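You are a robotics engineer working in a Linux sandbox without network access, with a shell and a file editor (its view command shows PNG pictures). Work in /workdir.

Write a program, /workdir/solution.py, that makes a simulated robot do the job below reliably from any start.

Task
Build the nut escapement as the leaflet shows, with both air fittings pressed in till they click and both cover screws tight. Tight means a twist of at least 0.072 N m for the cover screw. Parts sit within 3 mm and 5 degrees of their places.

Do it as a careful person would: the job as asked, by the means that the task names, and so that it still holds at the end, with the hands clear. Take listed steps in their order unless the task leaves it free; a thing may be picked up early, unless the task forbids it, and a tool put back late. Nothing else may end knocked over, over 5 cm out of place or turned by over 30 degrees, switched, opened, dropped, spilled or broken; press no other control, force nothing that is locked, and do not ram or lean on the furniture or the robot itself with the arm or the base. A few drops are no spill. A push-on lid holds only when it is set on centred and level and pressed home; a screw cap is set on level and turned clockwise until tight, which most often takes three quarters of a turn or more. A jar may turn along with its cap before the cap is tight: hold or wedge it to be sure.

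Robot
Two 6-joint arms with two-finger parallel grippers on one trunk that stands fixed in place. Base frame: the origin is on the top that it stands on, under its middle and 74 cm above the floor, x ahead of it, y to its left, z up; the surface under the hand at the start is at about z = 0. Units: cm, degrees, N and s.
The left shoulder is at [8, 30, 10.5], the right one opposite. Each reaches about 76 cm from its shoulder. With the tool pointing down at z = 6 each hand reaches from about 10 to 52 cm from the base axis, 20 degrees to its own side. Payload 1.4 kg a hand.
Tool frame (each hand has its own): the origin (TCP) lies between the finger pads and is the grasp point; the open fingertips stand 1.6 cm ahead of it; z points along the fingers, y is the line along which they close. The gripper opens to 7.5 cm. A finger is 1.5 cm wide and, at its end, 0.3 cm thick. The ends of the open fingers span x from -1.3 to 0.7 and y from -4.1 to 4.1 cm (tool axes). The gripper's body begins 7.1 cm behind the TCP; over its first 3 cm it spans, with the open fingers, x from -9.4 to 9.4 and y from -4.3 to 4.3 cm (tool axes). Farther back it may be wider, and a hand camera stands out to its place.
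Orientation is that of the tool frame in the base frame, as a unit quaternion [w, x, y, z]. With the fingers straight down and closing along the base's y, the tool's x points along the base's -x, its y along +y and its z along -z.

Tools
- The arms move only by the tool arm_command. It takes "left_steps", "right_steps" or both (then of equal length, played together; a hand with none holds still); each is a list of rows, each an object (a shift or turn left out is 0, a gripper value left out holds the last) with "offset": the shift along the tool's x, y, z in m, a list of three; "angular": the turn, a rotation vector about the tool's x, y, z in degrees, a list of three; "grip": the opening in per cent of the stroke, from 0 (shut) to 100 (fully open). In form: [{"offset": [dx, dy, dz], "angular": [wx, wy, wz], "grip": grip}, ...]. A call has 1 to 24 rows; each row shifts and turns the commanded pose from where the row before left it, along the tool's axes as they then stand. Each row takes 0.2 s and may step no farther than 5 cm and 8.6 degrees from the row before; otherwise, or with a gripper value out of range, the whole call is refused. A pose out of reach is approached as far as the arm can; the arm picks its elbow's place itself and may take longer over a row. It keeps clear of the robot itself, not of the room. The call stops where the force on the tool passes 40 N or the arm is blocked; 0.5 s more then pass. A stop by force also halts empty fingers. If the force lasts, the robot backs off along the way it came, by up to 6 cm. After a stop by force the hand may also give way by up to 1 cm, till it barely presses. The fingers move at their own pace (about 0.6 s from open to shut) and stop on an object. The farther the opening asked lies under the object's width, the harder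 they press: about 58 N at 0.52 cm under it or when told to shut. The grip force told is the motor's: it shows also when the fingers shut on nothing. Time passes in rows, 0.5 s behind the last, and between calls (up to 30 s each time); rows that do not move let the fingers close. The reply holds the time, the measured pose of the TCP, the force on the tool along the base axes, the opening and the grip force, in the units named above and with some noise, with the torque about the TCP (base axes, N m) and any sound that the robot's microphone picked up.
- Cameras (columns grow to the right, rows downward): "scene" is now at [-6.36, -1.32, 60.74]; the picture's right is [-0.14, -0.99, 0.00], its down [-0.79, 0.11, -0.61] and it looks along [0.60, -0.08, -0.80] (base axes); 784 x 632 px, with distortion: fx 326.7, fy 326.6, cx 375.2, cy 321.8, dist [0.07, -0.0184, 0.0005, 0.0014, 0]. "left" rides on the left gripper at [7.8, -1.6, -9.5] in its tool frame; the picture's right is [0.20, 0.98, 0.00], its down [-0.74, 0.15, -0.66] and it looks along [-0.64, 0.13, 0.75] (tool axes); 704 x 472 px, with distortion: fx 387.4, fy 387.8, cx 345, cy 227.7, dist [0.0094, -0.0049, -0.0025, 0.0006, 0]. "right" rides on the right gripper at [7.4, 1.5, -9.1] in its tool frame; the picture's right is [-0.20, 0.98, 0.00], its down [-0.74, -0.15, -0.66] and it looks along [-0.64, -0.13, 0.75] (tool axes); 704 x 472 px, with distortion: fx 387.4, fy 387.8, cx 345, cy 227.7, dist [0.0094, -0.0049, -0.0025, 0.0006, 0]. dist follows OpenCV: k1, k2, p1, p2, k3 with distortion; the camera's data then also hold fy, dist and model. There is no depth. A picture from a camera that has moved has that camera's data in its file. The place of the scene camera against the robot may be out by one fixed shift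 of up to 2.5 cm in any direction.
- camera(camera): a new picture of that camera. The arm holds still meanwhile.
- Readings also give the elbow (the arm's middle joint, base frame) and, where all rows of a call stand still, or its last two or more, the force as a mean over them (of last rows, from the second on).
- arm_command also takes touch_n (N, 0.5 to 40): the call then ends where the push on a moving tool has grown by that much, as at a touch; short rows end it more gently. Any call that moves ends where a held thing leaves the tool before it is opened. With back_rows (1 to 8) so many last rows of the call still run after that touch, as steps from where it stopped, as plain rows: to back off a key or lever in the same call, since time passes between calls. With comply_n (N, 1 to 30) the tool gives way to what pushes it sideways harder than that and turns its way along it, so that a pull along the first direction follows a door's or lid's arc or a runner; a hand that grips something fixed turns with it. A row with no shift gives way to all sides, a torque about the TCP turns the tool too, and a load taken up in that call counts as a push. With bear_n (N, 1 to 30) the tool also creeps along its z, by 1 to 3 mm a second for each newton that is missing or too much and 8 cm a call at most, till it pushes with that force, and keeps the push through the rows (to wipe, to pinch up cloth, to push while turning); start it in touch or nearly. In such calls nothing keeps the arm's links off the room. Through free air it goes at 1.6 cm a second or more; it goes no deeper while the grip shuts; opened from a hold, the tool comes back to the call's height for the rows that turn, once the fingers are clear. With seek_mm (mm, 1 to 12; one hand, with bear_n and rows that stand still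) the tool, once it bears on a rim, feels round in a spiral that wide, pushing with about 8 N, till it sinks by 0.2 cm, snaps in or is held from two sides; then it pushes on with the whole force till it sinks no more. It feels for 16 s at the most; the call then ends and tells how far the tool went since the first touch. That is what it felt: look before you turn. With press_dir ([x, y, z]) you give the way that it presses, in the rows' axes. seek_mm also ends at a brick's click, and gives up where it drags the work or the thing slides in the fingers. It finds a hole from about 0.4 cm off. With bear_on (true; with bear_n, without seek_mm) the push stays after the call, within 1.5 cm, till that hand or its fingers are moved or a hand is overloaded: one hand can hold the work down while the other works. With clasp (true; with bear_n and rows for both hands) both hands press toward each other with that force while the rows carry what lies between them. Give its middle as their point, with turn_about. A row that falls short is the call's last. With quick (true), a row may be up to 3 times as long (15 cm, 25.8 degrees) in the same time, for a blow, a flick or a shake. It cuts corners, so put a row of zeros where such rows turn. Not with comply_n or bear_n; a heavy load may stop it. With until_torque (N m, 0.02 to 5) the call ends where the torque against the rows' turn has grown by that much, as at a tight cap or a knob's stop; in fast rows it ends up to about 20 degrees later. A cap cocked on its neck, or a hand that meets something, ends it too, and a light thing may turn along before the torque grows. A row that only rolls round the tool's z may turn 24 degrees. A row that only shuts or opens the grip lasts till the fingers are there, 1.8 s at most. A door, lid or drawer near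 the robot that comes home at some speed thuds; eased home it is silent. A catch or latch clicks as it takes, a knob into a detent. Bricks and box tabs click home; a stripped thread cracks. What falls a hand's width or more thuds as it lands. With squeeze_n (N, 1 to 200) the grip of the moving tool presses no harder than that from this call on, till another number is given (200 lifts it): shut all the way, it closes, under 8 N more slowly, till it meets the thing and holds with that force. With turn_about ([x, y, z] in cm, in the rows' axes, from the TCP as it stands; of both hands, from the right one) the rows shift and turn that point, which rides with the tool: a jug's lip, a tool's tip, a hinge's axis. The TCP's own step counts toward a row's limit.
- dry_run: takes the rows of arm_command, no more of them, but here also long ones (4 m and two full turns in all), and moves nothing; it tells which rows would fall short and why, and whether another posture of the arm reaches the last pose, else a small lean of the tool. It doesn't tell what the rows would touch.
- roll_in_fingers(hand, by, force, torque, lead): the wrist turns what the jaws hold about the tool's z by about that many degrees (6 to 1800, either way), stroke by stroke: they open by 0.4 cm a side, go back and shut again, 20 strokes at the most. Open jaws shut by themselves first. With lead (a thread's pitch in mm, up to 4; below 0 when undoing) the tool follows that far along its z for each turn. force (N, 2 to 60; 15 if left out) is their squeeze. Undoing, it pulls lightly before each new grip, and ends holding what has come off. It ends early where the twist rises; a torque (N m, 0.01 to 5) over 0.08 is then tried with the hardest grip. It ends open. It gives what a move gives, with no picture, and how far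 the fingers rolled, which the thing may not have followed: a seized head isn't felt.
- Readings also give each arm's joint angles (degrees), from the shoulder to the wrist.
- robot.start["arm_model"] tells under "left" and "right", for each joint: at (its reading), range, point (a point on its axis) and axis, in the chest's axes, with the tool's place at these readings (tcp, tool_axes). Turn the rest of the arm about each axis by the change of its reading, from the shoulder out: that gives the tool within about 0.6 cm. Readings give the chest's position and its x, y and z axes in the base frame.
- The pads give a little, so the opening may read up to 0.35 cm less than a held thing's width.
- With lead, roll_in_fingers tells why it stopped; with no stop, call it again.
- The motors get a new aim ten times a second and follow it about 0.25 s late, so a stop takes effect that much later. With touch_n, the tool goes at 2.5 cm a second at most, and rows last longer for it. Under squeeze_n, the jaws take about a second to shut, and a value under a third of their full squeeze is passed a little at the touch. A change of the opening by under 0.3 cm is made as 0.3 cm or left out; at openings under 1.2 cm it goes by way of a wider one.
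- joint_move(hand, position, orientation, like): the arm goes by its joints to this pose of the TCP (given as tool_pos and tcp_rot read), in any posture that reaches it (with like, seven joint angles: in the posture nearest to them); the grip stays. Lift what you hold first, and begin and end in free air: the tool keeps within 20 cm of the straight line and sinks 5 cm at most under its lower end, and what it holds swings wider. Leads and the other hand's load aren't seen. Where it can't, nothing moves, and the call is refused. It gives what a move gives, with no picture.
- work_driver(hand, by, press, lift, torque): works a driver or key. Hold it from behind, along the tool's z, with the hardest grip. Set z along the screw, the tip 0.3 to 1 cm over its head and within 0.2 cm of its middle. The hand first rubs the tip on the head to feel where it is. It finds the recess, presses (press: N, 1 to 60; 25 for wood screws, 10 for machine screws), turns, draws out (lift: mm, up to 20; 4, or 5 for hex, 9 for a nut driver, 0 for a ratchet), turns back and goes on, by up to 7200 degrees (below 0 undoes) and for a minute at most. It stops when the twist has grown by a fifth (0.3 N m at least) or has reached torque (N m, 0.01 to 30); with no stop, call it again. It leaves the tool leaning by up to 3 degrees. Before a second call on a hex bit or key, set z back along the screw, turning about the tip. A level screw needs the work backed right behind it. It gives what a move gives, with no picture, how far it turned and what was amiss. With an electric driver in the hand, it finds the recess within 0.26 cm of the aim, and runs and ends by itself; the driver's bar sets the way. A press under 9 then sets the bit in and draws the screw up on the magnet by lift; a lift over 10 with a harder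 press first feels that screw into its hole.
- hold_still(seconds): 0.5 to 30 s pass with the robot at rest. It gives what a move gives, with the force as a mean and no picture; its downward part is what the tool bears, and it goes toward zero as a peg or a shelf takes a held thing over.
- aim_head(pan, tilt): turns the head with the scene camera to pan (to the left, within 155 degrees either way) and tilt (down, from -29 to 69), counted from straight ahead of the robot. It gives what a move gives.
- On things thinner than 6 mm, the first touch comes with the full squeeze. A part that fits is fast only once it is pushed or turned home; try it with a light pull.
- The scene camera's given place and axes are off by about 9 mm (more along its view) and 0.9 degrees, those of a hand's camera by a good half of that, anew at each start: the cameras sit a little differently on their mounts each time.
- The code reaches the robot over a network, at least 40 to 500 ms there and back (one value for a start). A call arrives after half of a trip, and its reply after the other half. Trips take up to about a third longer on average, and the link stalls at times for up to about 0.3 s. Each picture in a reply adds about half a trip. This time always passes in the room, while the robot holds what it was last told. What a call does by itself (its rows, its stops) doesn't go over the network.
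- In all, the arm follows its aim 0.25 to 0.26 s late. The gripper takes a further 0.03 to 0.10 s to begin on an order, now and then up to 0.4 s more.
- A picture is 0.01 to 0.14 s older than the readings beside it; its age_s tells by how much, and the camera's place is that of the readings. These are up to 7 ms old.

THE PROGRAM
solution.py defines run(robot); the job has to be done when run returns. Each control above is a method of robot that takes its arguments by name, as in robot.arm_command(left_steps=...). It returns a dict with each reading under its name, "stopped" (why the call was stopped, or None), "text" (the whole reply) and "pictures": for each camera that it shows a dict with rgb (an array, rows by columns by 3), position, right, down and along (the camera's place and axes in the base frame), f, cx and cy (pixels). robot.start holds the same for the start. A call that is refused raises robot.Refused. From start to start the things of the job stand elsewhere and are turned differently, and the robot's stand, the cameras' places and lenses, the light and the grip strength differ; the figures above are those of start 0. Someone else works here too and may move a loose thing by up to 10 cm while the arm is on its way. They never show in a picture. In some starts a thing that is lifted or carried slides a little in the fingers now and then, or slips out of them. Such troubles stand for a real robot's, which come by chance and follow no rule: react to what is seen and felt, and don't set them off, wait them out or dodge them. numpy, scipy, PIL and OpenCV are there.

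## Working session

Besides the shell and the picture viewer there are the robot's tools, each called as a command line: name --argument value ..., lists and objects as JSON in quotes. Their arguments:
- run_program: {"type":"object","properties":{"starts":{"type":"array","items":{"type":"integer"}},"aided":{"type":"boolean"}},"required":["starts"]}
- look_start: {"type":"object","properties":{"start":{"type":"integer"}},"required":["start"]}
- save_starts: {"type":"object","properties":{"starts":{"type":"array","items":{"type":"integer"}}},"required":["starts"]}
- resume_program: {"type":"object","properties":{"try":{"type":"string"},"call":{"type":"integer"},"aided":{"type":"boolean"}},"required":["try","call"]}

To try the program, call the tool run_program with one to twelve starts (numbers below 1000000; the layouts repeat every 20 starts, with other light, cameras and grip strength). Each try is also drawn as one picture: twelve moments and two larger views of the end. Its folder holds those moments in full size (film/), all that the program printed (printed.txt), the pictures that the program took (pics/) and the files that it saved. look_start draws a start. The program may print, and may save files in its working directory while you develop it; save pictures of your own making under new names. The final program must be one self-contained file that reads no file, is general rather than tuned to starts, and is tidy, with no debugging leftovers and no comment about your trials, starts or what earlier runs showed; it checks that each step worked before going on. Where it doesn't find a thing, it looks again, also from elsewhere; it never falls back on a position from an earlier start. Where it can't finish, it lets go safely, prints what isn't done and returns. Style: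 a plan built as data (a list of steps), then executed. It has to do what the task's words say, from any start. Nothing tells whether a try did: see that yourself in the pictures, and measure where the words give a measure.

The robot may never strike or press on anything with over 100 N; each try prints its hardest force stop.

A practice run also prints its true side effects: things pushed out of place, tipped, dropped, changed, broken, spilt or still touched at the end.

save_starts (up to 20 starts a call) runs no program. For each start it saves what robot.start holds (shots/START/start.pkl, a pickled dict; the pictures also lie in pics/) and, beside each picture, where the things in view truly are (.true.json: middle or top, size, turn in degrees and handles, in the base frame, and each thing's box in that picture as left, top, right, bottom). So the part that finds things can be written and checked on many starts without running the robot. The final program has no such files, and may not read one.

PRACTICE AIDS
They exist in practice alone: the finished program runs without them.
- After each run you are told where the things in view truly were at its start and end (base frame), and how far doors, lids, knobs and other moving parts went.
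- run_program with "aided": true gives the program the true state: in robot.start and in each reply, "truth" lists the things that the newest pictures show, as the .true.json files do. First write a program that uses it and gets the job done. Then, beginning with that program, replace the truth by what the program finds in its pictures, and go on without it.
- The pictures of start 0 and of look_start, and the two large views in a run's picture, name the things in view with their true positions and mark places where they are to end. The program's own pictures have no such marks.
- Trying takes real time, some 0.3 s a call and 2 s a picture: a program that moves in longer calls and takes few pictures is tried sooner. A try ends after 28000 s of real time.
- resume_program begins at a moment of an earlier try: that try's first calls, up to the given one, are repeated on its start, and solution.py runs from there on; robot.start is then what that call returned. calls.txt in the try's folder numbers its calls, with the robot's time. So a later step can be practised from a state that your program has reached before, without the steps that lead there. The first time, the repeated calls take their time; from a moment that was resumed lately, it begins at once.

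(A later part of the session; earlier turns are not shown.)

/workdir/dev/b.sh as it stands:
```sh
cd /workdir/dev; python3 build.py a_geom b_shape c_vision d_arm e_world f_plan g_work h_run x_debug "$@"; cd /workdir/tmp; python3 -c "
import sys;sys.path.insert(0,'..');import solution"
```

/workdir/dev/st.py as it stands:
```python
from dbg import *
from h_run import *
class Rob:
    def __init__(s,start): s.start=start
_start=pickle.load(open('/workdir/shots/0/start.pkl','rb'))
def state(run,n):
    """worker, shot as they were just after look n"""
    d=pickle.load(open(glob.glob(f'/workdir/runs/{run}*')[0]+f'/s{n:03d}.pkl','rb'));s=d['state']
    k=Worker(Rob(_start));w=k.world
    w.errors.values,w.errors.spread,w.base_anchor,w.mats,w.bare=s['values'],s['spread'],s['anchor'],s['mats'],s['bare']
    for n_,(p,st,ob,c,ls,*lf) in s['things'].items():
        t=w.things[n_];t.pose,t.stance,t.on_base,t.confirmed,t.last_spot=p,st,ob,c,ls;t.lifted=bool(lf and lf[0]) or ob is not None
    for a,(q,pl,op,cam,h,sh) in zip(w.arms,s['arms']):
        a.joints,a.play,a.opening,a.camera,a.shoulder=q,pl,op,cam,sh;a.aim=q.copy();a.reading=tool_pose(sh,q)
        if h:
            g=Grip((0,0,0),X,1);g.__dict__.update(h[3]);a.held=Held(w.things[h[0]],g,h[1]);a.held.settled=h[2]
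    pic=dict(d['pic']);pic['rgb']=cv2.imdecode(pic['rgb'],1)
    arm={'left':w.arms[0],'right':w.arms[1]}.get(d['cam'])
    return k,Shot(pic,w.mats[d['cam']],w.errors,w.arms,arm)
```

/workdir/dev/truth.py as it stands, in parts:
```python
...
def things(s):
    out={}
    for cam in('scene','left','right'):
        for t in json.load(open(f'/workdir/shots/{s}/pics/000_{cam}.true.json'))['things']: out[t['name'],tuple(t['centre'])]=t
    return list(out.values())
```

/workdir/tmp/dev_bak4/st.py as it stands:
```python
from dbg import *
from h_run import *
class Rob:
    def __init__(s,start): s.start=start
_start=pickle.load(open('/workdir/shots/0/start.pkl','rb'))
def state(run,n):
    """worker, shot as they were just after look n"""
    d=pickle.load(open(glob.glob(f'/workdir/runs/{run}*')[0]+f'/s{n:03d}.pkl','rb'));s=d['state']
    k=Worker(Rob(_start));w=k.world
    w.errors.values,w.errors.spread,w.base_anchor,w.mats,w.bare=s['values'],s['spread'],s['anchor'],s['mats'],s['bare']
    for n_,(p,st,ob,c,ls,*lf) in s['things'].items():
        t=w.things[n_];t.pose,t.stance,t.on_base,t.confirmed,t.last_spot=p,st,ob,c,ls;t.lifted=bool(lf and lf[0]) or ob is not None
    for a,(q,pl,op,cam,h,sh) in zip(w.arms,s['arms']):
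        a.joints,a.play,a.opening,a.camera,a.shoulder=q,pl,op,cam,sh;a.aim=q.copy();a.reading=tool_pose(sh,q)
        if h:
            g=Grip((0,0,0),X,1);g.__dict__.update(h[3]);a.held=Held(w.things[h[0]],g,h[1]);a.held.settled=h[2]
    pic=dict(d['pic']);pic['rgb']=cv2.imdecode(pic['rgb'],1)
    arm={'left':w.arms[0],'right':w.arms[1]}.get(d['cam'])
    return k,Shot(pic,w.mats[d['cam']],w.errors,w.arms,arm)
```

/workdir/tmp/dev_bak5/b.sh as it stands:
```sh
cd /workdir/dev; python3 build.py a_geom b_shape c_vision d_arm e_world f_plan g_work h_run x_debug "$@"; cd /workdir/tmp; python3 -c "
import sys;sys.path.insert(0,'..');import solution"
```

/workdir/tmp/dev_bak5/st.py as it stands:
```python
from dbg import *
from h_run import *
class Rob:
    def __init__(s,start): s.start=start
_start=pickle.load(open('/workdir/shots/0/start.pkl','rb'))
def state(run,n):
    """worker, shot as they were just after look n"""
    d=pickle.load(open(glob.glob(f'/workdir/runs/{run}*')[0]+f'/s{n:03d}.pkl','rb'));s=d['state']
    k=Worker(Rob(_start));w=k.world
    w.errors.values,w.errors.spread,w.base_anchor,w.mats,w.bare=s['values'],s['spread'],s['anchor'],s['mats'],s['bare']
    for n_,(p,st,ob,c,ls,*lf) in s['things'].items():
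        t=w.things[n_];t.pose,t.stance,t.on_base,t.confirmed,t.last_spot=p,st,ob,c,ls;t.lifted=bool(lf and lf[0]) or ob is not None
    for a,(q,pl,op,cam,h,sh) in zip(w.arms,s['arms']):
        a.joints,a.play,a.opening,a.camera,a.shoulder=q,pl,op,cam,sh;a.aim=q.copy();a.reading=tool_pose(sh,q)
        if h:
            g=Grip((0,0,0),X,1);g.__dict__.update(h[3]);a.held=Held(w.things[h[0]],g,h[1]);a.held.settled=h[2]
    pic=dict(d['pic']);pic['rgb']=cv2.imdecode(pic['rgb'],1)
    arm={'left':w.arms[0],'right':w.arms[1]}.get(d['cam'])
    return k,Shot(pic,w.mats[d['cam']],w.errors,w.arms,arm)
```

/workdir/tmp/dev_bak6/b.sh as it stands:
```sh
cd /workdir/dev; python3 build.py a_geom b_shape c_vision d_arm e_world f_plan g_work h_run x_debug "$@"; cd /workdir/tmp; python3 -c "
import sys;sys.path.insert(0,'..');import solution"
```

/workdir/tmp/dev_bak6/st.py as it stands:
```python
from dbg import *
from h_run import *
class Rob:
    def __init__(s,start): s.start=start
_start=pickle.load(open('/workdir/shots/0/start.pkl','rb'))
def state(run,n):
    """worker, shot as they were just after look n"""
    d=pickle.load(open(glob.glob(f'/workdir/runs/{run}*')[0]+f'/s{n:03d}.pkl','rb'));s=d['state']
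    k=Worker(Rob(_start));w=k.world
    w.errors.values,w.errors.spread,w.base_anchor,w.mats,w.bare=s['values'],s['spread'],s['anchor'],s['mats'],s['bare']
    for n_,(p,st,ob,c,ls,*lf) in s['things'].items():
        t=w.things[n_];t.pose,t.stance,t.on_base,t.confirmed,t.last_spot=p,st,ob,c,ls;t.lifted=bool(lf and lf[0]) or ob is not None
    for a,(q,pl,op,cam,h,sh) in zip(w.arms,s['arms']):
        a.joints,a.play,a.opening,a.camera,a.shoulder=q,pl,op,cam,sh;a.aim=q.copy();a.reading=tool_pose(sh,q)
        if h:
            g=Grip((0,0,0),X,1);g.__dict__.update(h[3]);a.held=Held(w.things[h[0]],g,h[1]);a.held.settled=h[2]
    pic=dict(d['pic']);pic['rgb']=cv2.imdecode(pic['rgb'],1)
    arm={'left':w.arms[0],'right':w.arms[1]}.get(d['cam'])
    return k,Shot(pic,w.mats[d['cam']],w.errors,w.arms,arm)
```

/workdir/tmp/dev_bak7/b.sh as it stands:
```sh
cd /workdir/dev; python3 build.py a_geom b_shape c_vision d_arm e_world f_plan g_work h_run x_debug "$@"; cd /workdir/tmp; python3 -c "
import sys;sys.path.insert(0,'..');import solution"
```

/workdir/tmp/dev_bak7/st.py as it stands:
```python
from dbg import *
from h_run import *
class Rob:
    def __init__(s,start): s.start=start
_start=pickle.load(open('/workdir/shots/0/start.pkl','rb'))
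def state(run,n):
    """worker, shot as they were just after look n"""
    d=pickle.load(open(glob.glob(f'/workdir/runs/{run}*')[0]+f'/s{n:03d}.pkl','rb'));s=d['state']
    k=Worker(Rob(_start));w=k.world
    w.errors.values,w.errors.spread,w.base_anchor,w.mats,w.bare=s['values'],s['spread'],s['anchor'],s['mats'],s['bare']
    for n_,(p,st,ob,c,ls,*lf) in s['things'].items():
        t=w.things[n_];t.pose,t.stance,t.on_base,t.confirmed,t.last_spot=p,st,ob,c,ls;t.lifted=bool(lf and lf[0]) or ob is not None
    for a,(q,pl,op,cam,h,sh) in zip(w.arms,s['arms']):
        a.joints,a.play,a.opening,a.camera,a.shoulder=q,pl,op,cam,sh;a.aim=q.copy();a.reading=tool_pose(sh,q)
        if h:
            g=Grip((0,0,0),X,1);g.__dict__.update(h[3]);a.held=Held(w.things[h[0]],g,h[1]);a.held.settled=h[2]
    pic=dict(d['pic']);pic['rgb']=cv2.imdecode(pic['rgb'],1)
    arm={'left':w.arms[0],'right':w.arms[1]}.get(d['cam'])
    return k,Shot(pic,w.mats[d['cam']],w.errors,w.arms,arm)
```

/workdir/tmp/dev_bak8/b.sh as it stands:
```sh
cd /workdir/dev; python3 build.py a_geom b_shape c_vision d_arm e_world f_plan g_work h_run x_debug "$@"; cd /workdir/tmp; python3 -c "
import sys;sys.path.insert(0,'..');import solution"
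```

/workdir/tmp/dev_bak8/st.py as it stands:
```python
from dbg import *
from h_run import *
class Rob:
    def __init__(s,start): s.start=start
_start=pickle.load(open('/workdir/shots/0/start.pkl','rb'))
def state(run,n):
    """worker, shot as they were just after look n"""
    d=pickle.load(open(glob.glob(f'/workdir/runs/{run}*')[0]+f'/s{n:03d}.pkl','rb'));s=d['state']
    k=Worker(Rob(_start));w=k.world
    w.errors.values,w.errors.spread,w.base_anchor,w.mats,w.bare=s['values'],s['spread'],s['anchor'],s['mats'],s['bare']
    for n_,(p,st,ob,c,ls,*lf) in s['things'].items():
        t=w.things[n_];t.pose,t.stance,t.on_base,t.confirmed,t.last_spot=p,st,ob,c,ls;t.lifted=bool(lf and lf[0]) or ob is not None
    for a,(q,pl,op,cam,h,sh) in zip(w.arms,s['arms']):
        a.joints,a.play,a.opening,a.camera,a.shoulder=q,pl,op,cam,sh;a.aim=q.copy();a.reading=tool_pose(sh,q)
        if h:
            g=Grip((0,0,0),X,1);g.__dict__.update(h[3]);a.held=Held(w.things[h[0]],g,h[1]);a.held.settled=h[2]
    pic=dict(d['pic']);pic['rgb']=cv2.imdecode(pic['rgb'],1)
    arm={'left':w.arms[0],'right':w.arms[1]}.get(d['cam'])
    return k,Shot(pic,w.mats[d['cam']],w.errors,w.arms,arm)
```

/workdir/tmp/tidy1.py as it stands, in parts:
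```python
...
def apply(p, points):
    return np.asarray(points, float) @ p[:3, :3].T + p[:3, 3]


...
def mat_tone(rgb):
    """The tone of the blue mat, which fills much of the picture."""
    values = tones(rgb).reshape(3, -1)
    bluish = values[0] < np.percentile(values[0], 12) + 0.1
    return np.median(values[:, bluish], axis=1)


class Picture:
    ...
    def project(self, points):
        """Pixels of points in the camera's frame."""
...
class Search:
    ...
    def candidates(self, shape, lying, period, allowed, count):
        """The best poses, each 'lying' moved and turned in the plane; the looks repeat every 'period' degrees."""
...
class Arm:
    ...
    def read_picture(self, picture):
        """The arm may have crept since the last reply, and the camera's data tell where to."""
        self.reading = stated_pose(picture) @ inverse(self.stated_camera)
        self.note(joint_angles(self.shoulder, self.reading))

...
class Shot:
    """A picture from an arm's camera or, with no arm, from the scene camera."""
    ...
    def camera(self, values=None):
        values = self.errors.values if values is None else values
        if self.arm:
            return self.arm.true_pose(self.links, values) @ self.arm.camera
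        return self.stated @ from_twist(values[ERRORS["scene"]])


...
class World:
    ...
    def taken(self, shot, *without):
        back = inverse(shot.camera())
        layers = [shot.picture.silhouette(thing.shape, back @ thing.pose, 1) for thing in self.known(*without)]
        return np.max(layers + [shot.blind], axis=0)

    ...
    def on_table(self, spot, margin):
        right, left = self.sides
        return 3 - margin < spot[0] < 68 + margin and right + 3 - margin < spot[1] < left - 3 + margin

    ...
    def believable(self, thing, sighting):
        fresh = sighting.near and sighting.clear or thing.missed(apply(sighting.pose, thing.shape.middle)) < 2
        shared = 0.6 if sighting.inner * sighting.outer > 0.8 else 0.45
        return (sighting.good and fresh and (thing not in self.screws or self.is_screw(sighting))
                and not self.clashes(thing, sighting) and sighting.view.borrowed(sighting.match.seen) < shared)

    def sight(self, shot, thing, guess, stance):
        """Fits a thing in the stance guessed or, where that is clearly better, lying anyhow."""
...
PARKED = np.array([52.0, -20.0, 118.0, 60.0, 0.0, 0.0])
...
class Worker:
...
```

View /workdir/tmp/a.png

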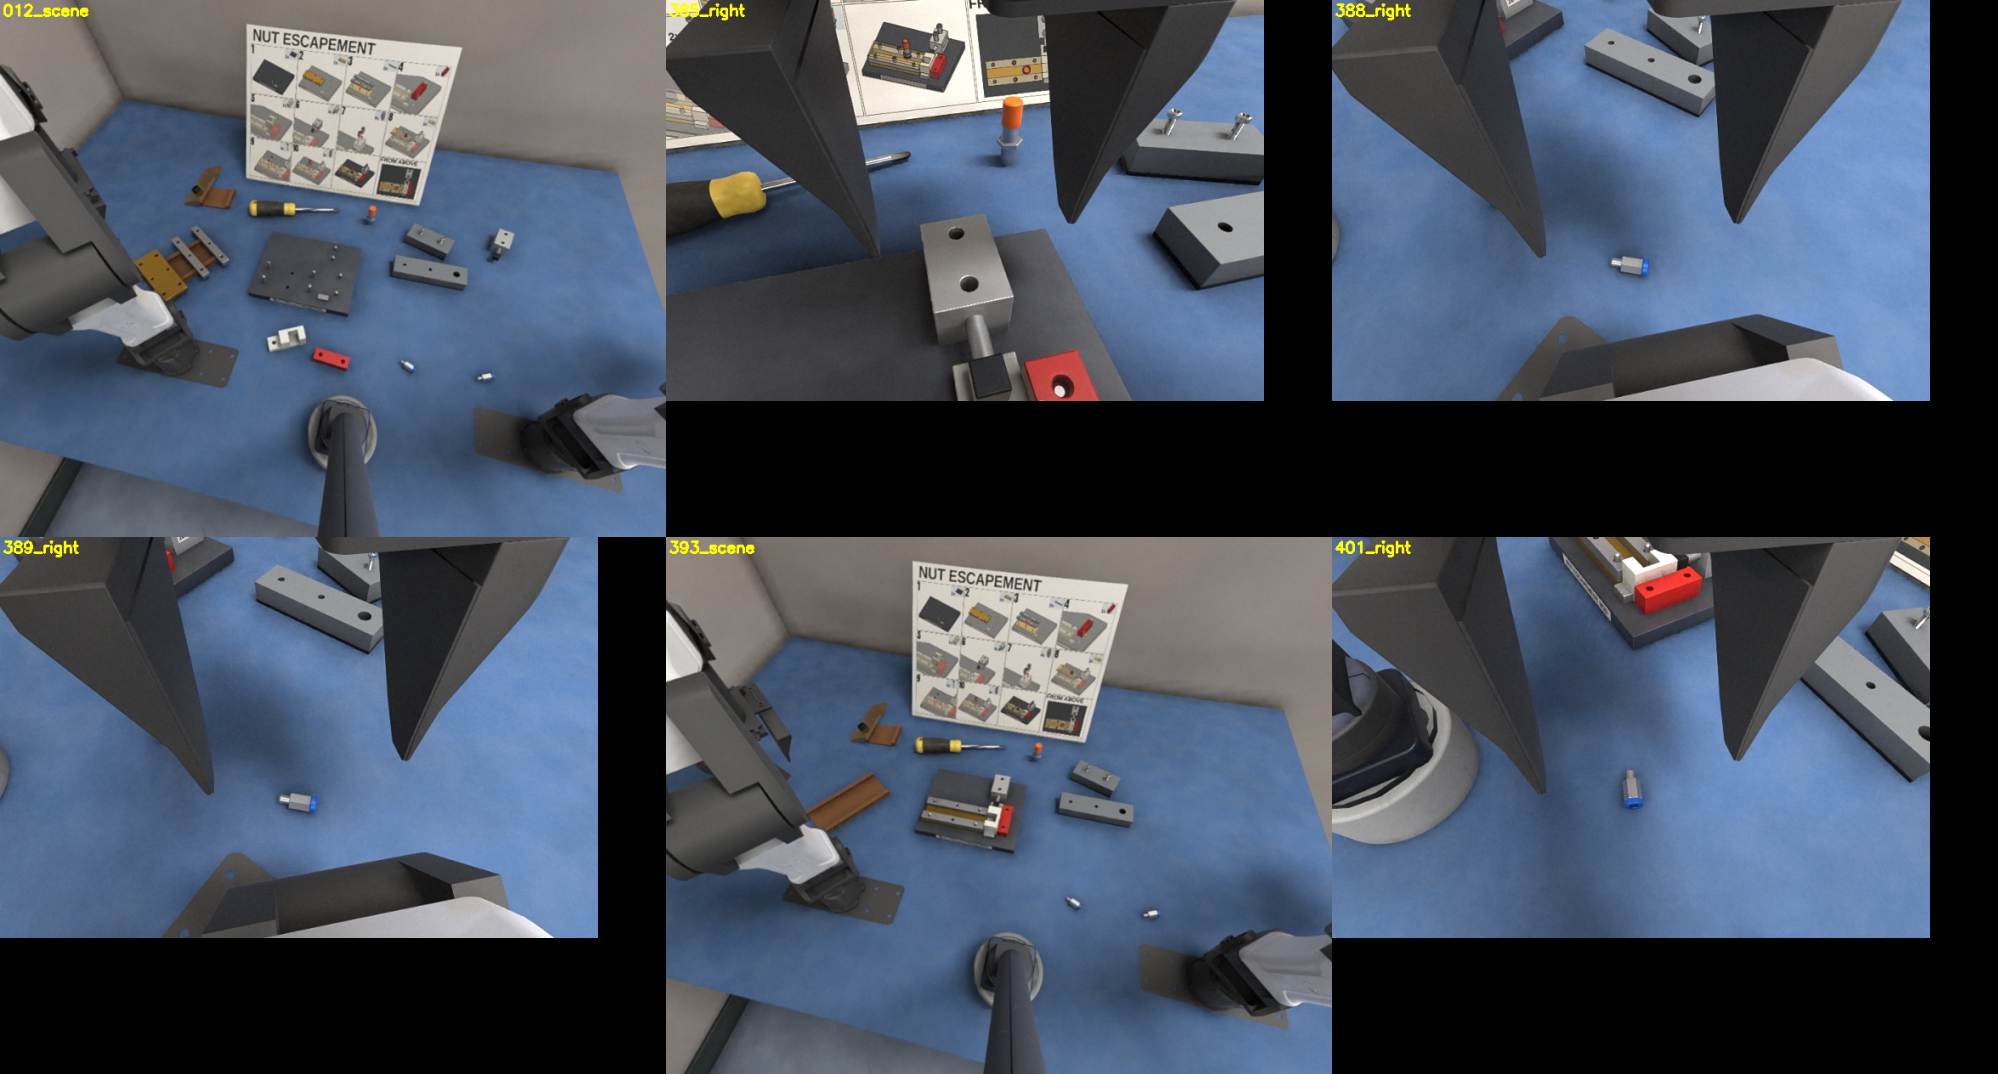

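```bash
cd /workdir/dev; cat c_vision.py
```

```text
from b_shape import *


# ---------------------------------------------------------------------------
# Pictures, and fitting a shape's edges to them
# ---------------------------------------------------------------------------

# Each colour's range of warmth, greenness and brightness, as logarithms counted from the mat's.
COLOURS = {"mat": ((-0.25, 0.2), (-0.15, 0.15), (-9, 9)),
           "grey": ((0.2, 0.9), (-0.13, 0.13), (-9, 9)),
           "chrome": ((0.15, 0.9), (-0.13, 0.13), (-9, 9)),
           "light": ((0.3, 0.95), (-0.13, 0.13), (-0.2, 9)),
           "dark": ((0.2, 0.85), (-0.13, 0.13), (-9, 0.3)),
           "brass": ((0.95, 9), (0.09, 9), (-9, 9)),
           "amber": ((0.75, 1.9), (0.02, 0.35), (-9, 0.4)),
           "dim amber": ((0.68, 1.9), (-0.08, 0.35), (-9, 0.1)),
           "brown": ((0.85, 1.8), (-0.2, 0.05), (-9, 9)),
           "red": ((0.8, 9), (-9, -0.25), (-9, 9)),
           "orange": ((1.35, 9), (-0.38, 0.06), (-1.0, 9)),
           "blue": ((-9, -0.2), (-0.25, 0.35), (-9, 9))}
COLOUR_INDEX = {name: index for index, name in enumerate(COLOURS)}
DIRECTIONS = 8


def tones(rgb):
    red, green, blue = np.log(cv2.GaussianBlur(rgb.astype(np.float32), (0, 0), 0.7) + 6).transpose(2, 0, 1)
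    return np.stack([red - blue, green - blue - 0.55 * (red - blue), (red + green + blue) / 3])


def mat_tone(rgb):
    """The tone of the blue mat, which fills much of the picture."""
    values = tones(rgb).reshape(3, -1)
    bluish = values[0] < np.percentile(values[0], 12) + 0.1
    return np.median(values[:, bluish], axis=1)


class Picture:
    def __init__(self, data, mat):
        self.rgb, self.mat = data["rgb"], mat
        self.focal = np.array([data["f"], data.get("fy", data["f"])])
        self.centre = np.array([data["cx"], data["cy"]])
        self.lens = np.array(data.get("dist", np.zeros(5)), float)
        self.size = np.array(self.rgb.shape[1::-1])
        self.image = cv2.GaussianBlur(self.rgb.astype(np.float32) / 255, (0, 0), 0.6)
        self.blind = np.zeros(self.rgb.shape[:2], np.uint8)

    def project(self, points):
        """Pixels of points in the camera's frame."""
        depth = np.maximum(points[..., 2], 0.5)
        x, y = np.clip(points[..., 0] / depth, -3, 3), np.clip(points[..., 1] / depth, -3, 3)
        k1, k2, p1, p2, k3 = self.lens
        r = np.minimum(x * x + y * y, 2.6)
        bulge = 1 + r * (k1 + r * (k2 + r * k3))
        return self.centre + self.focal * np.stack([x * bulge + 2 * p1 * x * y + p2 * (r + 2 * x * x),
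                                                    y * bulge + 2 * p2 * x * y + p1 * (r + 2 * y * y)], axis=-1)

    def rays(self, pixels):
        plane = ((np.array(pixels, float) - self.centre) / self.focal).reshape(-1, 1, 2)
        return np.c_[cv2.undistortPoints(plane, np.eye(3), self.lens).reshape(-1, 2), np.ones(len(plane))]

    def at(self, layer, pixels):
        columns, rows = np.clip(np.round(pixels), 0, self.size - 1).astype(int).T
        return layer[..., rows, columns]

    def shows(self, pixels):
        return ((pixels > 3) & (pixels < self.size - 4)).all(axis=-1) & (self.at(self.blind, pixels) == 0)

    def silhouette(self, shape, seen, margin=0):
        layer = np.zeros_like(self.blind)
        for block in shape.blocks:
            corners = apply(seen, block.corners)
            if corners[:, 2].min() > 0.5:
                cv2.fillConvexPoly(layer, cv2.convexHull(np.round(self.project(corners)).astype(np.int32)), 1)
        return cv2.dilate(layer, np.ones((2 * margin + 1,) * 2, np.uint8))

    def colours(self):
        """For each colour, how well each pixel has it."""
        values = tones(self.rgb) - self.mat[:, None, None].astype(np.float32)
        layers = {name: np.min([np.clip(0.5 + np.minimum(value - low, high - value) / soft, 0, 1)
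                                for value, (low, high), soft in zip(values, ranges, (0.16, 0.08, 0.4))], axis=0)
                  for name, ranges in COLOURS.items()}
        glare = np.clip((self.image[..., :2].min(axis=2) - 0.85) / 0.1, 0, 0.8)
        for name, alike in (("brass", glare), ("amber", glare), ("grey", glare), ("chrome", glare),
                            ("amber", 0.75 * layers["dim amber"]),
                            ("light", 0.7 * layers["grey"]), ("dark", 0.5 * layers["grey"])):
            layers[name] = np.maximum(layers[name], alike)
        return np.array(list(layers.values()))

    def slopes(self):
        """For each direction, how clearly each pixel lies on an edge with that normal."""
        across, down = (cv2.Sobel(self.image, -1, *order) / 8 for order in ((1, 0), (0, 1)))
        xx, yy, xy = (across ** 2).sum(axis=2), (down ** 2).sum(axis=2), (across * down).sum(axis=2)
        contrast = (xx + yy) / (self.image.mean(axis=2) + 0.15) ** 2
        angle = np.arctan2(2 * xy, xx - yy)
        return np.array([contrast / (contrast + 0.07 ** 2)
                         * np.maximum(np.cos(angle - 2 * np.pi * k / DIRECTIONS), 0) ** 2
                         for k in range(DIRECTIONS)], np.float32)

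    def crossings(self, pixels, normals, reach):
        """Offsets and strengths of the strongest edges across each normal."""
        steps = np.arange(-reach - 1.5, reach + 1.6, 0.5)
        profile = sum(cv2.remap(self.image, ((pixels + aside * normals[:, ::-1] * (-1, 1))[:, None]
                                             + steps[:, None] * normals[:, None]).astype(np.float32),
                                None, cv2.INTER_CUBIC, borderMode=cv2.BORDER_REPLICATE) for aside in (-1, 0, 1)) / 3
        slope = np.linalg.norm(profile[:, 2:] - profile[:, :-2], axis=2)
        before, here, after = slope[:, :-2], slope[:, 1:-1], slope[:, 2:]
        peak = (here > before) & (here >= after)
        strength = peak * here / (profile[:, 2:-2].mean(axis=2) + 0.15)
        offset = steps[2:-2] + peak * 0.25 * (before - after) / np.minimum(before - 2 * here + after, -1e-9)
        best = np.argsort(-strength, axis=1)[:, :5]
        return np.take_along_axis(offset, best, 1), np.take_along_axis(strength, best, 1)


class View:
    """A shape to be found in a picture, and the screens (shape and pose in the camera's frame) that may hide it."""

    def __init__(self, picture, shape, screens=()):
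        self.picture, self.shape, self.screens = picture, shape, screens

    def scale(self, seen):
        """Pixels to the centimetre."""
        return self.picture.focal[0] / norm(apply(seen, self.shape.middle))

    def open_to_sight(self, points):
        clear = self.picture.shows(self.picture.project(points)) & (points[:, 2] > 2)
        for shape, seen in self.screens:
            back = inverse(seen)
            clear[clear] = ~shape.hides(back[:3, 3], apply(back, points[clear]), 0.06)
        return clear

    def edges(self, seen):
        """Points, weights, pixels and normals of the edges in sight, and their share of all that face the camera."""
        rows = self.shape.edges(inverse(seen)[:3, 3])
        points = apply(seen, rows[:, :3])
        pixels = self.picture.project(points)
        run = self.picture.project(points + 0.01 * rows[:, 3:6] @ seen[:3, :3].T) - pixels
        keep = self.open_to_sight(points) & (np.linalg.norm(run, axis=1) * points[:, 2] > 0.002 * self.picture.focal[0])
        normals = unit(run[keep])[:, ::-1] * (-1, 1)
        return rows[keep, :3], rows[keep, 6], pixels[keep], normals, keep.sum() / max(len(keep), 1)

    def shifts(self, seen, points, normals):
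        """How each edge point moves along its normal, in pixels, as the pose changes."""
        local = apply(seen, points)
        scaled = normals * self.picture.focal / local[:, 2:]
        along = np.c_[scaled, -(scaled * local[:, :2]).sum(axis=1) / local[:, 2]] @ seen[:3, :3]
        return np.c_[along, np.radians(np.cross(points, along))]

    def has_colours(self, seen, points, colours):
        """How well the points that are in sight show their colours, and those colours."""
        points = apply(seen, points)
        clear = self.open_to_sight(points)
        layers = self.picture.at(self.picture.colours, self.picture.project(points[clear]))
        return layers[[COLOUR_INDEX[colour] for colour in colours[clear]], np.arange(clear.sum())], colours[clear]

    def colouring(self, seen):
        """How well the silhouette has the shape's colours, its surroundings lack them, and the worst of them shows."""
        outline = self.shape.outline(inverse(seen)[:3, 3])
        (inner, colours), (outer, _) = self.has_colours(seen, *outline[1:3]), self.has_colours(seen, *outline[3:])
        inner = np.maximum(inner, 0.5 * (colours == "chrome"))
        parts = [inner, 1 - outer] + [inner[colours == colour] for colour in set(colours)]
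        means = [float(part.sum() + 0.5) / (len(part) + 1) for part in parts]
        return means[0], means[1], min(means[2:], default=0.0)

    def borrowed(self, seen):
        """The share of the edges in sight that run along edges of the screens."""
        _, weights, pixels, normals, _ = self.edges(seen)
        shared, reach = np.zeros(len(pixels), bool), 0.8 + 0.08 * self.scale(seen)
        for shape, placed in self.screens:
            _, _, others, their_normals, _ = View(self.picture, shape).edges(placed)
            offsets = others - pixels[:, None]
            shared |= ((np.abs((offsets * normals[:, None]).sum(axis=2)) < reach)
                       & (np.abs(normals @ their_normals.T) > 0.97)
                       & (np.linalg.norm(offsets, axis=2) < reach + 0.25 * self.scale(seen))).any(axis=1)
        return float(weights @ shared / max(weights.sum(), 1.0))


class Match:
    """A pose in the camera's frame, its spread, and the share of the edges that the picture bears out."""

    def __init__(self, seen, spread, support=0.0, in_sight=0.0, count=0):
        self.seen, self.spread, self.support, self.in_sight, self.count = seen, spread, support, in_sight, count


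def nearest_edges(offsets, strengths, expected, blur):
    """The likely offset of each edge point and the trust in it."""
    odds = strengths ** 2 / (strengths ** 2 + 0.06 ** 2) * np.sqrt(np.minimum(strengths, 0.6))
    odds = odds * np.exp(-0.5 * ((offsets - expected[:, None]) / blur) ** 2)
    total = odds.sum(axis=1)
    return (odds * offsets).sum(axis=1) / np.maximum(total, 1e-12), total / (total + 0.03)


def fit(views, start, expected, spread, blur):
    """Moves a pose till the edges lie on the pictures' edges, starting from 'blur' pixels off."""
    seen, stiffness = start, np.linalg.inv(spread)
    for blur in np.geomspace(max(blur, 1.0), 0.7, 3 + int(2.2 * math.log(max(blur, 1.0)))):
        found = []
        for view in views:
            points, weights, pixels, normals, in_sight = view.edges(seen)
            if len(points) < 8:
                return Match(expected, spread)
            found.append((view, points, weights, pixels, normals,
                          view.picture.crossings(pixels, normals, max(3, round(2.5 * blur)))))
        for _ in range(3):
            total, pull = stiffness.copy(), -stiffness @ twist_of(inverse(expected) @ seen)
            borne, weight = 0.0, 0.0
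            for view, points, weights, pixels, normals, crossings in found:
                moved = ((view.picture.project(apply(seen, points)) - pixels) * normals).sum(axis=1)
                offset, trust = nearest_edges(*crossings, moved, blur)
                shifts = view.shifts(seen, points, normals)
                weighted = shifts.T * trust * weights / (2 * blur) ** 2
                total, pull = total + weighted @ shifts, pull + weighted @ (offset - moved)
                borne, weight = borne + trust @ weights, weight + weights.sum()
            seen = seen @ from_twist(np.linalg.solve(total, pull))
    return Match(seen, np.linalg.inv(total), borne / weight, in_sight, len(points))


def best_fit(views, expected, spread, tries=1):
    """The best of several fits that start scattered as widely as the pose is uncertain."""
    points, _, _, normals, _ = views[0].edges(expected)
    if len(points) < 8:
        return Match(expected, spread)
    shifts = views[0].shifts(expected, points, normals)
    blur = math.sqrt(((shifts @ spread) * shifts).sum(axis=1).mean())
    scatter = np.random.default_rng(0).multivariate_normal(np.zeros(6), spread, tries)
    matches = [fit(views, expected, expected, spread, min(blur, 14.0))]
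    for index, twist in enumerate(scatter[1:]):
        matches.append(fit(views, expected @ from_twist(twist * (index > 0)), expected, spread,
                           min(blur / 2, 3 + index % 3 * 3)))
    return max(matches, key=lambda match: match.support * match.count ** 0.25
               * (1 - 0.002 * surprise(twist_of(inverse(expected) @ match.seen), spread)))


def surprise(change, spread):
    return float(change @ np.linalg.solve(spread, change))


def spread_of(*deviations):
    return np.diag(np.square(np.array(deviations, float)))


def carrier(relative):
    """What a small change of one frame does to another, which has the pose 'relative' in the first."""
    axes, origin = relative[:3, :3], relative[:3, 3]
    return np.block([[axes.T, axes.T @ np.radians(np.cross(np.eye(3), origin)).T], [np.zeros((3, 3)), axes.T]])


def carried(spread, relative):
    return carrier(relative) @ spread @ carrier(relative).T


# ---------------------------------------------------------------------------
# Searching a picture for a shape that lies in a known way, anywhere and turned anyhow
# ---------------------------------------------------------------------------

TILE = 48


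class Search:
    def __init__(self, picture, camera, taken, blind, outlines=0):
        """'camera' is the camera's pose; 'taken' marks the pixels of other things, 'blind' those of the robot and
        'outlines' edges that don't count."""
        self.picture, self.camera, self.blind = picture, camera, blind | outlines
        self.taken = np.maximum(taken, blind).astype(np.float32)
        self.stacks = {}

    def stack(self, step):
        """Edge layers, then colour layers, then layers for the lack of each colour, one cell to 'step' pixels."""
        if step not in self.stacks:
            free, seeing = 1 - self.taken, 1 - self.blind.astype(np.float32)
            box, width = (step | 1,) * 2, TILE // step
            slopes = [cv2.dilate(layer, np.ones(box, np.uint8)) for layer in self.picture.slopes]
            clutter = sum(slopes) / DIRECTIONS
            layers = itertools.chain(((1.4 * layer - 0.8 * clutter) * seeing + 0.2 * (1 - seeing) for layer in slopes),
                                     (layer * free + 0.4 * self.taken for layer in self.picture.colours),
                                     ((1 - layer) * free + 0.7 * self.taken for layer in self.picture.colours))
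            cells = np.full((DIRECTIONS + 2 * len(COLOURS), *np.add(free[::step, ::step].shape, 2 * width)),
                            0.25, np.float32)
            for cell, layer in zip(cells, layers):
                cell[width:-width, width:-width] = cv2.GaussianBlur(cv2.blur(layer, box)[::step, ::step], (0, 0), 0.6)
            self.stacks[step] = np.lib.stride_tricks.sliding_window_view(cells, (width, width), axis=(1, 2))
        return self.stacks[step]

    def on_plane(self, pixels, height):
        rays = self.picture.rays(pixels) @ self.camera[:3, :3].T
        return self.camera[:3, 3] + rays * (height - self.camera[2, 3]) / np.minimum(rays[:, 2:], -0.05)

    def scores(self, shape, placed, step):
        """How well the shape matches at each shift within a tile."""
        seen = inverse(self.camera) @ placed
        edges, inner, inner_colours, outer, outer_colours = shape.outline(inverse(seen)[:3, 3])
        pixels = self.picture.project(apply(seen, np.vstack([edges[:, :3], inner, outer,
                                                             edges[:, :3] + 0.05 * edges[:, 3:6]])))
        run = pixels[-len(edges):] - pixels[:len(edges)]
        layers = np.r_[np.round(np.arctan2(run[:, 0], -run[:, 1]) / np.pi * DIRECTIONS).astype(int) % DIRECTIONS,
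                       [DIRECTIONS + COLOUR_INDEX[colour] for colour in inner_colours],
                       [DIRECTIONS + len(COLOURS) + COLOUR_INDEX[colour] for colour in outer_colours]].astype(int)
        weights = np.r_[0.5 * edges[:, 6] / edges[:, 6].sum(), np.full(len(inner), 0.33 / len(inner)),
                        np.full(len(outer), 0.17 / max(len(outer), 1))].astype(np.float32)
        stack = self.stack(step)
        cells = np.round(pixels[:-len(edges)] / step).astype(int) + TILE // step - TILE // step // 2
        columns, rows = np.clip(cells, 0, np.array(stack.shape[2:0:-1]) - 1).T
        return np.tensordot(weights, stack[layers, rows, columns], 1)

    def candidates(self, shape, lying, period, allowed, count):
        """The best poses, each 'lying' moved and turned in the plane; the looks repeat every 'period' degrees."""
        middle = apply(lying, shape.middle)
        lying = shift(-middle[0], -middle[1]) @ lying
        indices = [COLOUR_INDEX[colour] for colour in set(shape.skin[2])]
        own = self.picture.colours[indices].max(axis=0) * (1 - self.taken)
        own, found = cv2.blur(own, (3, 3)), []
        for u, v in itertools.product(*(range(TILE // 2, size + TILE // 2, TILE) for size in self.picture.size)):
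            spot = self.on_plane([(u, v)], middle[2])[0]
            distance = norm(spot - self.camera[:3, 3])
            scale = self.picture.focal[0] / apply(inverse(self.camera), spot)[2]
            half = TILE // 2 + int(0.3 * shape.radius * scale)
            coloured = own[max(v - half, 0):v + half, max(u - half, 0):u + half]
            least = min(0.25 * (shape.radius * scale) ** 2, 250)
            if not allowed(spot, 0.13 * distance) or (coloured > 0.5).sum() < least:
                continue
            step = max(size for size in (1, 2, 3, 4, 6, 8) if size <= max(1, (0.12 + 0.04 * shape.radius) * scale))
            spacing = min(20, 3.2 * math.degrees(step / scale / shape.radius))
            turns = np.arange(0, period, period / math.ceil(period / spacing))
            scores = np.array([self.scores(shape, flat(*spot[:2], yaw=yaw) @ lying, step) for yaw in turns])
            highest = maximum_filter(scores, (3, 7, 7), mode=("wrap", "nearest", "nearest"))
            peaks = (scores == highest) & (scores > 0.8 * scores.max())
            for index, row, column in np.argwhere(peaks):
                pixel = np.array([u, v]) + (np.array([column, row]) - TILE // step // 2) * step
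                found.append((scores[index, row, column], self.on_plane([pixel], middle[2])[0], turns[index]))
        chosen = []
        for _, spot, yaw in sorted(found, key=lambda item: -item[0]):
            if len(chosen) < count and allowed(spot, 0.0) and all(
                    norm(spot - other) > 0.3 + 0.15 * shape.radius
                    or abs(wrap((yaw - turned) * 360 / period)) * period / 360 > 25
                    for other, turned in chosen):
                chosen.append((spot, yaw))
        return [flat(*spot[:2], yaw=yaw) @ lying for spot, yaw in chosen]
```

```bash
cd /workdir/dev; sed -n 95,190p d_arm.py; grep -n "def fitting_shape" -A14 b_shape.py; cat t88.py; cat t90.py
```

```text
        self.joints, self.play = None, 0.0
        self.read(robot.start)
        self.aim, self.aim_known = self.joints.copy(), False
        self.lag = np.c_[np.zeros(6), FRICTION_LAG]
        self.lag_spread = np.array([np.diag([0.3, 0.25 * friction]) ** 2 for friction in FRICTION_LAG])
        self.camera = self.stated_camera = inverse(self.reading) @ stated_pose(robot.start["pictures"][side])
        self.held, self.heard = None, ""

    def read(self, reply):
        w, x, y, z = reply[self.side + "_tcp_rot"]
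        self.reading = pose(reply[self.side + "_tool_pos"], Rotation.from_quat([x, y, z, w]).as_matrix())
        joints = joint_angles(self.shoulder, self.reading)
        told = np.delete(reply[self.side + "_joint angles"], 2) - 90.0 * np.eye(6)[4]
        told[[0, 4, 5]] *= -self.outward
        sharpness = joint_effects(self.shoulder, joints, self.reading[:3, 3]) * np.array([[4.0]] * 3 + [[1.0]] * 3)
        joints += np.linalg.solve(sharpness.T @ sharpness + np.eye(6), told - joints)
        self.note(joints)
        self.reply, self.opening = reply, reply[self.side + "_opening"]

    def read_picture(self, picture):
        """The arm may have crept since the last reply, and the camera's data tell where to."""
        self.reading = stated_pose(picture) @ inverse(self.stated_camera)
        self.note(joint_angles(self.shoulder, self.reading))

    def note(self, joints):
        if self.joints is not None:
            self.play = float(np.clip(self.play + self.joints[0] - joints[0], -AZIMUTH_PLAY, AZIMUTH_PLAY))
            self.errors.drift(self.side, joints - self.joints)
        self.joints = joints

    def links(self):
        return self.joints + self.play * np.eye(6)[0]

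    def true_pose(self, links=None, errors=None):
        values = self.errors.values if errors is None else errors
        lasting, passing, mount, hand = values[ERRORS[self.side]].reshape(4, 6)
        q = (self.links() if links is None else links) + lasting + passing
        return shift(*self.shoulder) @ from_twist(mount) @ tool_pose(np.zeros(3), q) @ from_twist(hand)

    def links_for(self, tool):
        lasting, passing, mount, hand = self.errors.values[ERRORS[self.side]].reshape(4, 6)
        plain = inverse(shift(*self.shoulder) @ from_twist(mount)) @ tool @ inverse(from_twist(hand))
        return joint_angles(np.zeros(3), plain) - lasting - passing

    def links_near(self, tool):
        """Link angles for that place of the TCP, with the tool leaning outward as far as the wrist needs it."""
        sideways = np.cross(unit((tool[:3, 3] - self.shoulder) * (1, 1, 0)), Z)
        for _ in range(8):
            links = self.links_for(tool)
            excess = max(links[3] - JOINT_HIGH[3], JOINT_LOW[2] - links[2]) + 1.5
            if excess < 0.3:
                break
            tool = pose(tool[:3, 3], rotation(sideways * min(0.4 * excess, 6.0)) @ tool[:3, :3])
        return np.clip(links, JOINT_LOW, JOINT_HIGH)

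    def give(self, links, point):
        """By how much the joints yield to each newton that pulls a point on the tool down."""
        point = apply(tool_pose(self.shoulder, links), point)
        return -math.degrees(0.01) * joint_effects(self.shoulder, links, point)[2] / STIFFNESS

    def sag(self, links):
        """By how much the joints yield to the weight of what the hand holds."""
        held = self.held
        return held.thing.weight * self.give(links, apply(held.pose, held.thing.shape.middle)) if held else 0.0

    def call(self, control, **arguments):
        try:
            reply = getattr(self.robot, control)(**arguments)
        except self.robot.Refused as refusal:
            self.aim, self.aim_known = self.joints.copy(), False
            raise Setback(f"the {self.side} arm refused a move") from refusal
        self.read(reply)
        self.heard += reply["text"]
        if reply["stopped"] or control != "arm_command":
            self.aim, self.aim_known = self.joints.copy(), False
        return reply

    def jump(self, aim):
        """Sets the aim outright; rows only count on from the last one."""
        aim = np.clip(aim, JOINT_LOW, JOINT_HIGH)
        goal = tool_pose(self.shoulder, aim)
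        x, y, z, w = Rotation.from_matrix(goal[:3, :3]).as_quat()
        try:
            reply = self.call("joint_move", hand=self.side, position=goal[:3, 3].tolist(), orientation=[w, x, y, z])
        except Setback:
            return
        if not reply["stopped"]:
            self.aim, self.aim_known = aim, True

    def send(self, aims, opening=None, **options):
        """Plays the aims, a row each or more where a step is too long. False if the robot stopped short."""
        rows, last = [], tool_pose(self.shoulder, self.aim)
        aims = np.clip(aims, JOINT_LOW - 1.0, JOINT_HIGH + 1.0)
        for aim in aims:
            goal = tool_pose(self.shoulder, aim)
            whole = twist_of(inverse(last) @ goal)
204:def fitting_shape():
205-    shape = Shape(0.15).rod((0, 0, 0.04), (0, 0, 0.77), 0.29, "chrome", ends=(1, 0)).hexagon(0.63, 0.77, 2.28, "chrome")
206-    return shape.rod((0, 0, 2.28), (0, 0, 2.68), 0.632, "blue").circle((0, 0, 2.68), 0.303)
207-
208-
209-def sensor_shape():
210-    shape = Shape(0.2).rod((0, 0, 0.1), (0, 0, 3.27), 0.6, "chrome", ends=(1, 0)).hexagon(0.925, 1.69, 2.07, "chrome")
211-    return shape.rod((0, 0, 3.27), (0, 0, 5.03), 0.68, "orange")
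212-
213-
214-def screw_shape():
215-    shape = Shape(0.15).rod((0, 0, 0.05), (0, 0, 3.5), 0.245, "chrome", ends=(2.5, 0))
216-    return shape.rod((0, 0, 3.5), (0, 0, 3.8), 0.44, "chrome", ends=(2.0, 1.0)).circle((0, 0, 3.89), 0.355)
217-
218-
from st import *
import re,sys
for run in sys.argv[1:]:
    d=glob.glob(f'/workdir/runs/{run}*')[0];out=[]
    for l in open(d+'/log.txt'):
        m=re.match(r'\s*[\d.]+ #(\d+)\s+plan ((?:first |second )?\w+) ',l)
        if m:
            k,shot=state(run,int(m[1]));t=k.world.things[m[2]];k.world.review(shot,t);out.append((m[2][:9],int(t.sure)))
    print(run,out)
from st import *
import sys
h=[]
def note(*a): h.append((run,n,sys._getframe(1).f_lineno,[None if x is None else np.asarray(x,float) for x in a]))
for run,ns in (('035_start119',()),('033_start91',range(12,70,6))):
    for n in ns:
        k,shot=state(run,n);w=k.world
        if shot.arm and shot.arm.held: shot.arm.held.measure(shot);note(shot.arm.held.pose,shot.arm.sag(shot.arm.joints))
        elif shot.arm:
            t=next(w.things[s.thing] for s in PLAN[1:] if not w.things[s.thing].fitted);step=next(s for s in PLAN if s.thing==t.name)
            t.lifted=True
            if t.spot is not None:
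                r=w.search_on_top(shot,t,within(t.spot,5.));note(r and r.pose)
            w.review(shot,t);note(*[x.pose for x in w.things.values()],w.bare.sum())
            if t.pose is not None:
                g=k.planner.next_move(t,*k.goal(step));note(g[0] and g[0].tool,g[1])
            note(w.sits(shot,t,k.seats(step)),t.pose)
pickle.dump(h,open(sys.argv[1],"wb"))
```

```bash
cd /workdir/dev; cat > t91.py <<'E'
from st import *
import sys,json
run=sys.argv[1]
def pic(n):
    f=glob.glob(f'/workdir/runs/{run}/pics/{n:03d}_*.png') if n else None
    return load(f[0]),f[0].split('_')[-1][:-4]
def load(f):
    d=json.load(open(f[:-4]+'.json'));d['rgb']=cv2.imread(f)[:,:,::-1].copy();return d
st=dict(_start);st['pictures']={c:load(f'/workdir/runs/{run}/pics/000_{c}.png') for c in('left','right','scene')}
for n in map(int,sys.argv[2].split(',')):
    k=Worker(Rob(_start));w=k.world
    w.mats={c:mat_tone(d['rgb']) for c,d in st['pictures'].items()}
    d,cam=pic(n);arm={'left':w.arms[0],'right':w.arms[1]}.get(cam)
    for a in w.arms:
        a.joints=PARKED*(a.outward,1,1,1,1,1)
    if arm: arm.joints=None;arm.read_picture(d)
    shot=Shot(d,w.mats[cam],w.errors,w.arms,arm);t=w.things['first fitting']
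    print(n,cam,'mat',w.mats[cam].round(2))
    s=Search(shot.picture,shot.camera(),w.taken(shot,t),shot.blind)
    for g in s.candidates(t.shape,t.stances[0],360,lambda p,m:p[0]<20+m and p[1]<0+m and w.on_table(p,m),4):
        x=w.sight(shot,t,g,t.stances[0]);px=shot.picture.project(apply(x.match.seen,t.shape.middle))
        print('  ',apply(x.pose,t.shape.middle).round(1),px.round(),'sup %.2f in %.2f out %.2f pale %.2f vis %.2f score %.2f'%(x.match.support,x.inner,x.outer,x.palest,x.match.in_sight,x.score),'near',x.near,'good',x.good,'clear',x.clear,'bel',w.believable(t,x))
E
python3 t91.py 037_start131 388,389,401,393,457,463
```

```text
Traceback (most recent call last):
  File "/workdir/dev/t91.py", line 9, in <module>
    st=dict(_start);st['pictures']={c:load(f'/workdir/runs/{run}/pics/000_{c}.png') for c in('left','right','scene')}
            ^^^^^^
NameError: name '_start' is not defined
```

```bash
cd /workdir/dev; sed -i 's/^import sys,json/import sys,json\nfrom st import _start/' t91.py; python3 t91.py 037_start131 388,389,401,393,457,463
```

```text
388 right mat [-0.54  0.01  4.97]
   [ 15.  -21.3   0.4] [353. 160.] sup 0.90 in 0.92 out 0.99 pale 0.82 vis 0.86 score 0.92 near True good True clear True bel True
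   [19.6 -7.1  0.8] [479. 298.] sup 0.51 in 0.72 out 0.96 pale 0.05 vis 0.51 score 0.63 near True good False clear False bel False
   [18.8 -8.   0.9] [477. 288.] sup 0.51 in 0.73 out 0.96 pale 0.05 vis 0.51 score 0.64 near True good False clear False bel False
   [17.5 -9.5  0.8] [472. 268.] sup 0.45 in 0.74 out 0.93 pale 0.05 vis 0.52 score 0.60 near True good False clear False bel False
389 right mat [-0.54  0.01  4.97]
   [ 14.9 -21.3   0.5] [352. 160.] sup 0.89 in 0.92 out 0.99 pale 0.82 vis 0.87 score 0.91 near True good True clear True bel True
   [19.3 -7.3  0.8] [478. 296.] sup 0.50 in 0.69 out 0.96 pale 0.05 vis 0.51 score 0.62 near True good False clear False bel False
   [18.6 -8.1  0.7] [476. 286.] sup 0.50 in 0.73 out 0.96 pale 0.05 vis 0.52 score 0.63 near True good False clear False bel False
   [18.1 -8.7  0.8] [474. 278.] sup 0.49 in 0.74 out 0.96 pale 0.05 vis 0.51 score 0.63 near True good False clear False bel False
401 right mat [-0.54  0.01  4.97]
   [13.1 -8.   0.6] [351. 175.] sup 0.89 in 0.93 out 0.99 pale 0.88 vis 1.00 score 0.92 near True good True clear True bel True
   [ 2.8 -1.6  0.6] [553. 169.] sup 0.40 in 0.73 out 0.69 pale 0.02 vis 1.00 score 0.55 near True good False clear False bel False
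   [ 4.4 -0.3  0.4] [533. 198.] sup 0.34 in 0.74 out 0.46 pale 0.06 vis 0.74 score 0.49 near True good False clear False bel False
   [ 8.  -3.3  0.6] [461. 193.] sup 0.58 in 0.61 out 0.96 pale 0.04 vis 0.36 score 0.64 near True good False clear False bel False
393 scene mat [-0.55  0.01  4.66]
   [14.6 -8.9  0. ] [479. 430.] sup 0.88 in 0.78 out 0.99 pale 0.35 vis 0.88 score 0.86 near False good True clear True bel True
   [ 15.6 -21.5   0.4] [570. 444.] sup 0.84 in 0.79 out 0.99 pale 0.31 vis 1.00 score 0.84 near False good True clear True bel True
   [14.9 -9.2 -1.4] [479. 431.] sup 0.80 in 0.69 out 0.97 pale 0.02 vis 0.95 score 0.78 near False good True clear True bel True
   [15.  -8.8 -1. ] [478. 429.] sup 0.83 in 0.60 out 0.99 pale 0.01 vis 0.94 score 0.78 near False good True clear True bel True
457 right mat [-0.54  0.01  4.97]
   [12.9 -8.   0.6] [350. 132.] sup 0.90 in 0.95 out 0.99 pale 0.91 vis 1.00 score 0.93 near True good True clear True bel True
   [13.  -8.  -0.3] [350. 128.] sup 0.70 in 0.66 out 0.99 pale 0.02 vis 1.00 score 0.72 near True good False clear False bel False
   [ 3.4 -0.9  0.6] [557. 142.] sup 0.30 in 0.77 out 0.64 pale 0.02 vis 1.00 score 0.49 near True good False clear False bel False
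   [ 9.4 -0.9  0.4] [461. 192.] sup 0.64 in 0.60 out 0.96 pale 0.04 vis 0.35 score 0.67 near True good False clear False bel False
463 right mat [-0.54  0.01  4.97]
   [ 14.8 -21.3   0.5] [357. 167.] sup 0.89 in 0.94 out 0.99 pale 0.90 vis 0.88 score 0.92 near True good True clear True bel True
   [19.7 -7.9  0.8] [480. 304.] sup 0.54 in 0.68 out 0.96 pale 0.05 vis 0.49 score 0.64 near True good False clear False bel False
   [ 15.2 -23.5   0.6] [321. 156.] sup 0.72 in 0.50 out 0.95 pale 0.49 vis 0.43 score 0.68 near True good False clear False bel False
   [19.  -8.7  0.8] [478. 293.] sup 0.52 in 0.71 out 0.96 pale 0.05 vis 0.49 score 0.64 near True good False clear False bel False
```

```bash
cd /workdir/dev; sh b.sh; cd ..; wc -l solution.py
```

```text
2738 solution.py
```

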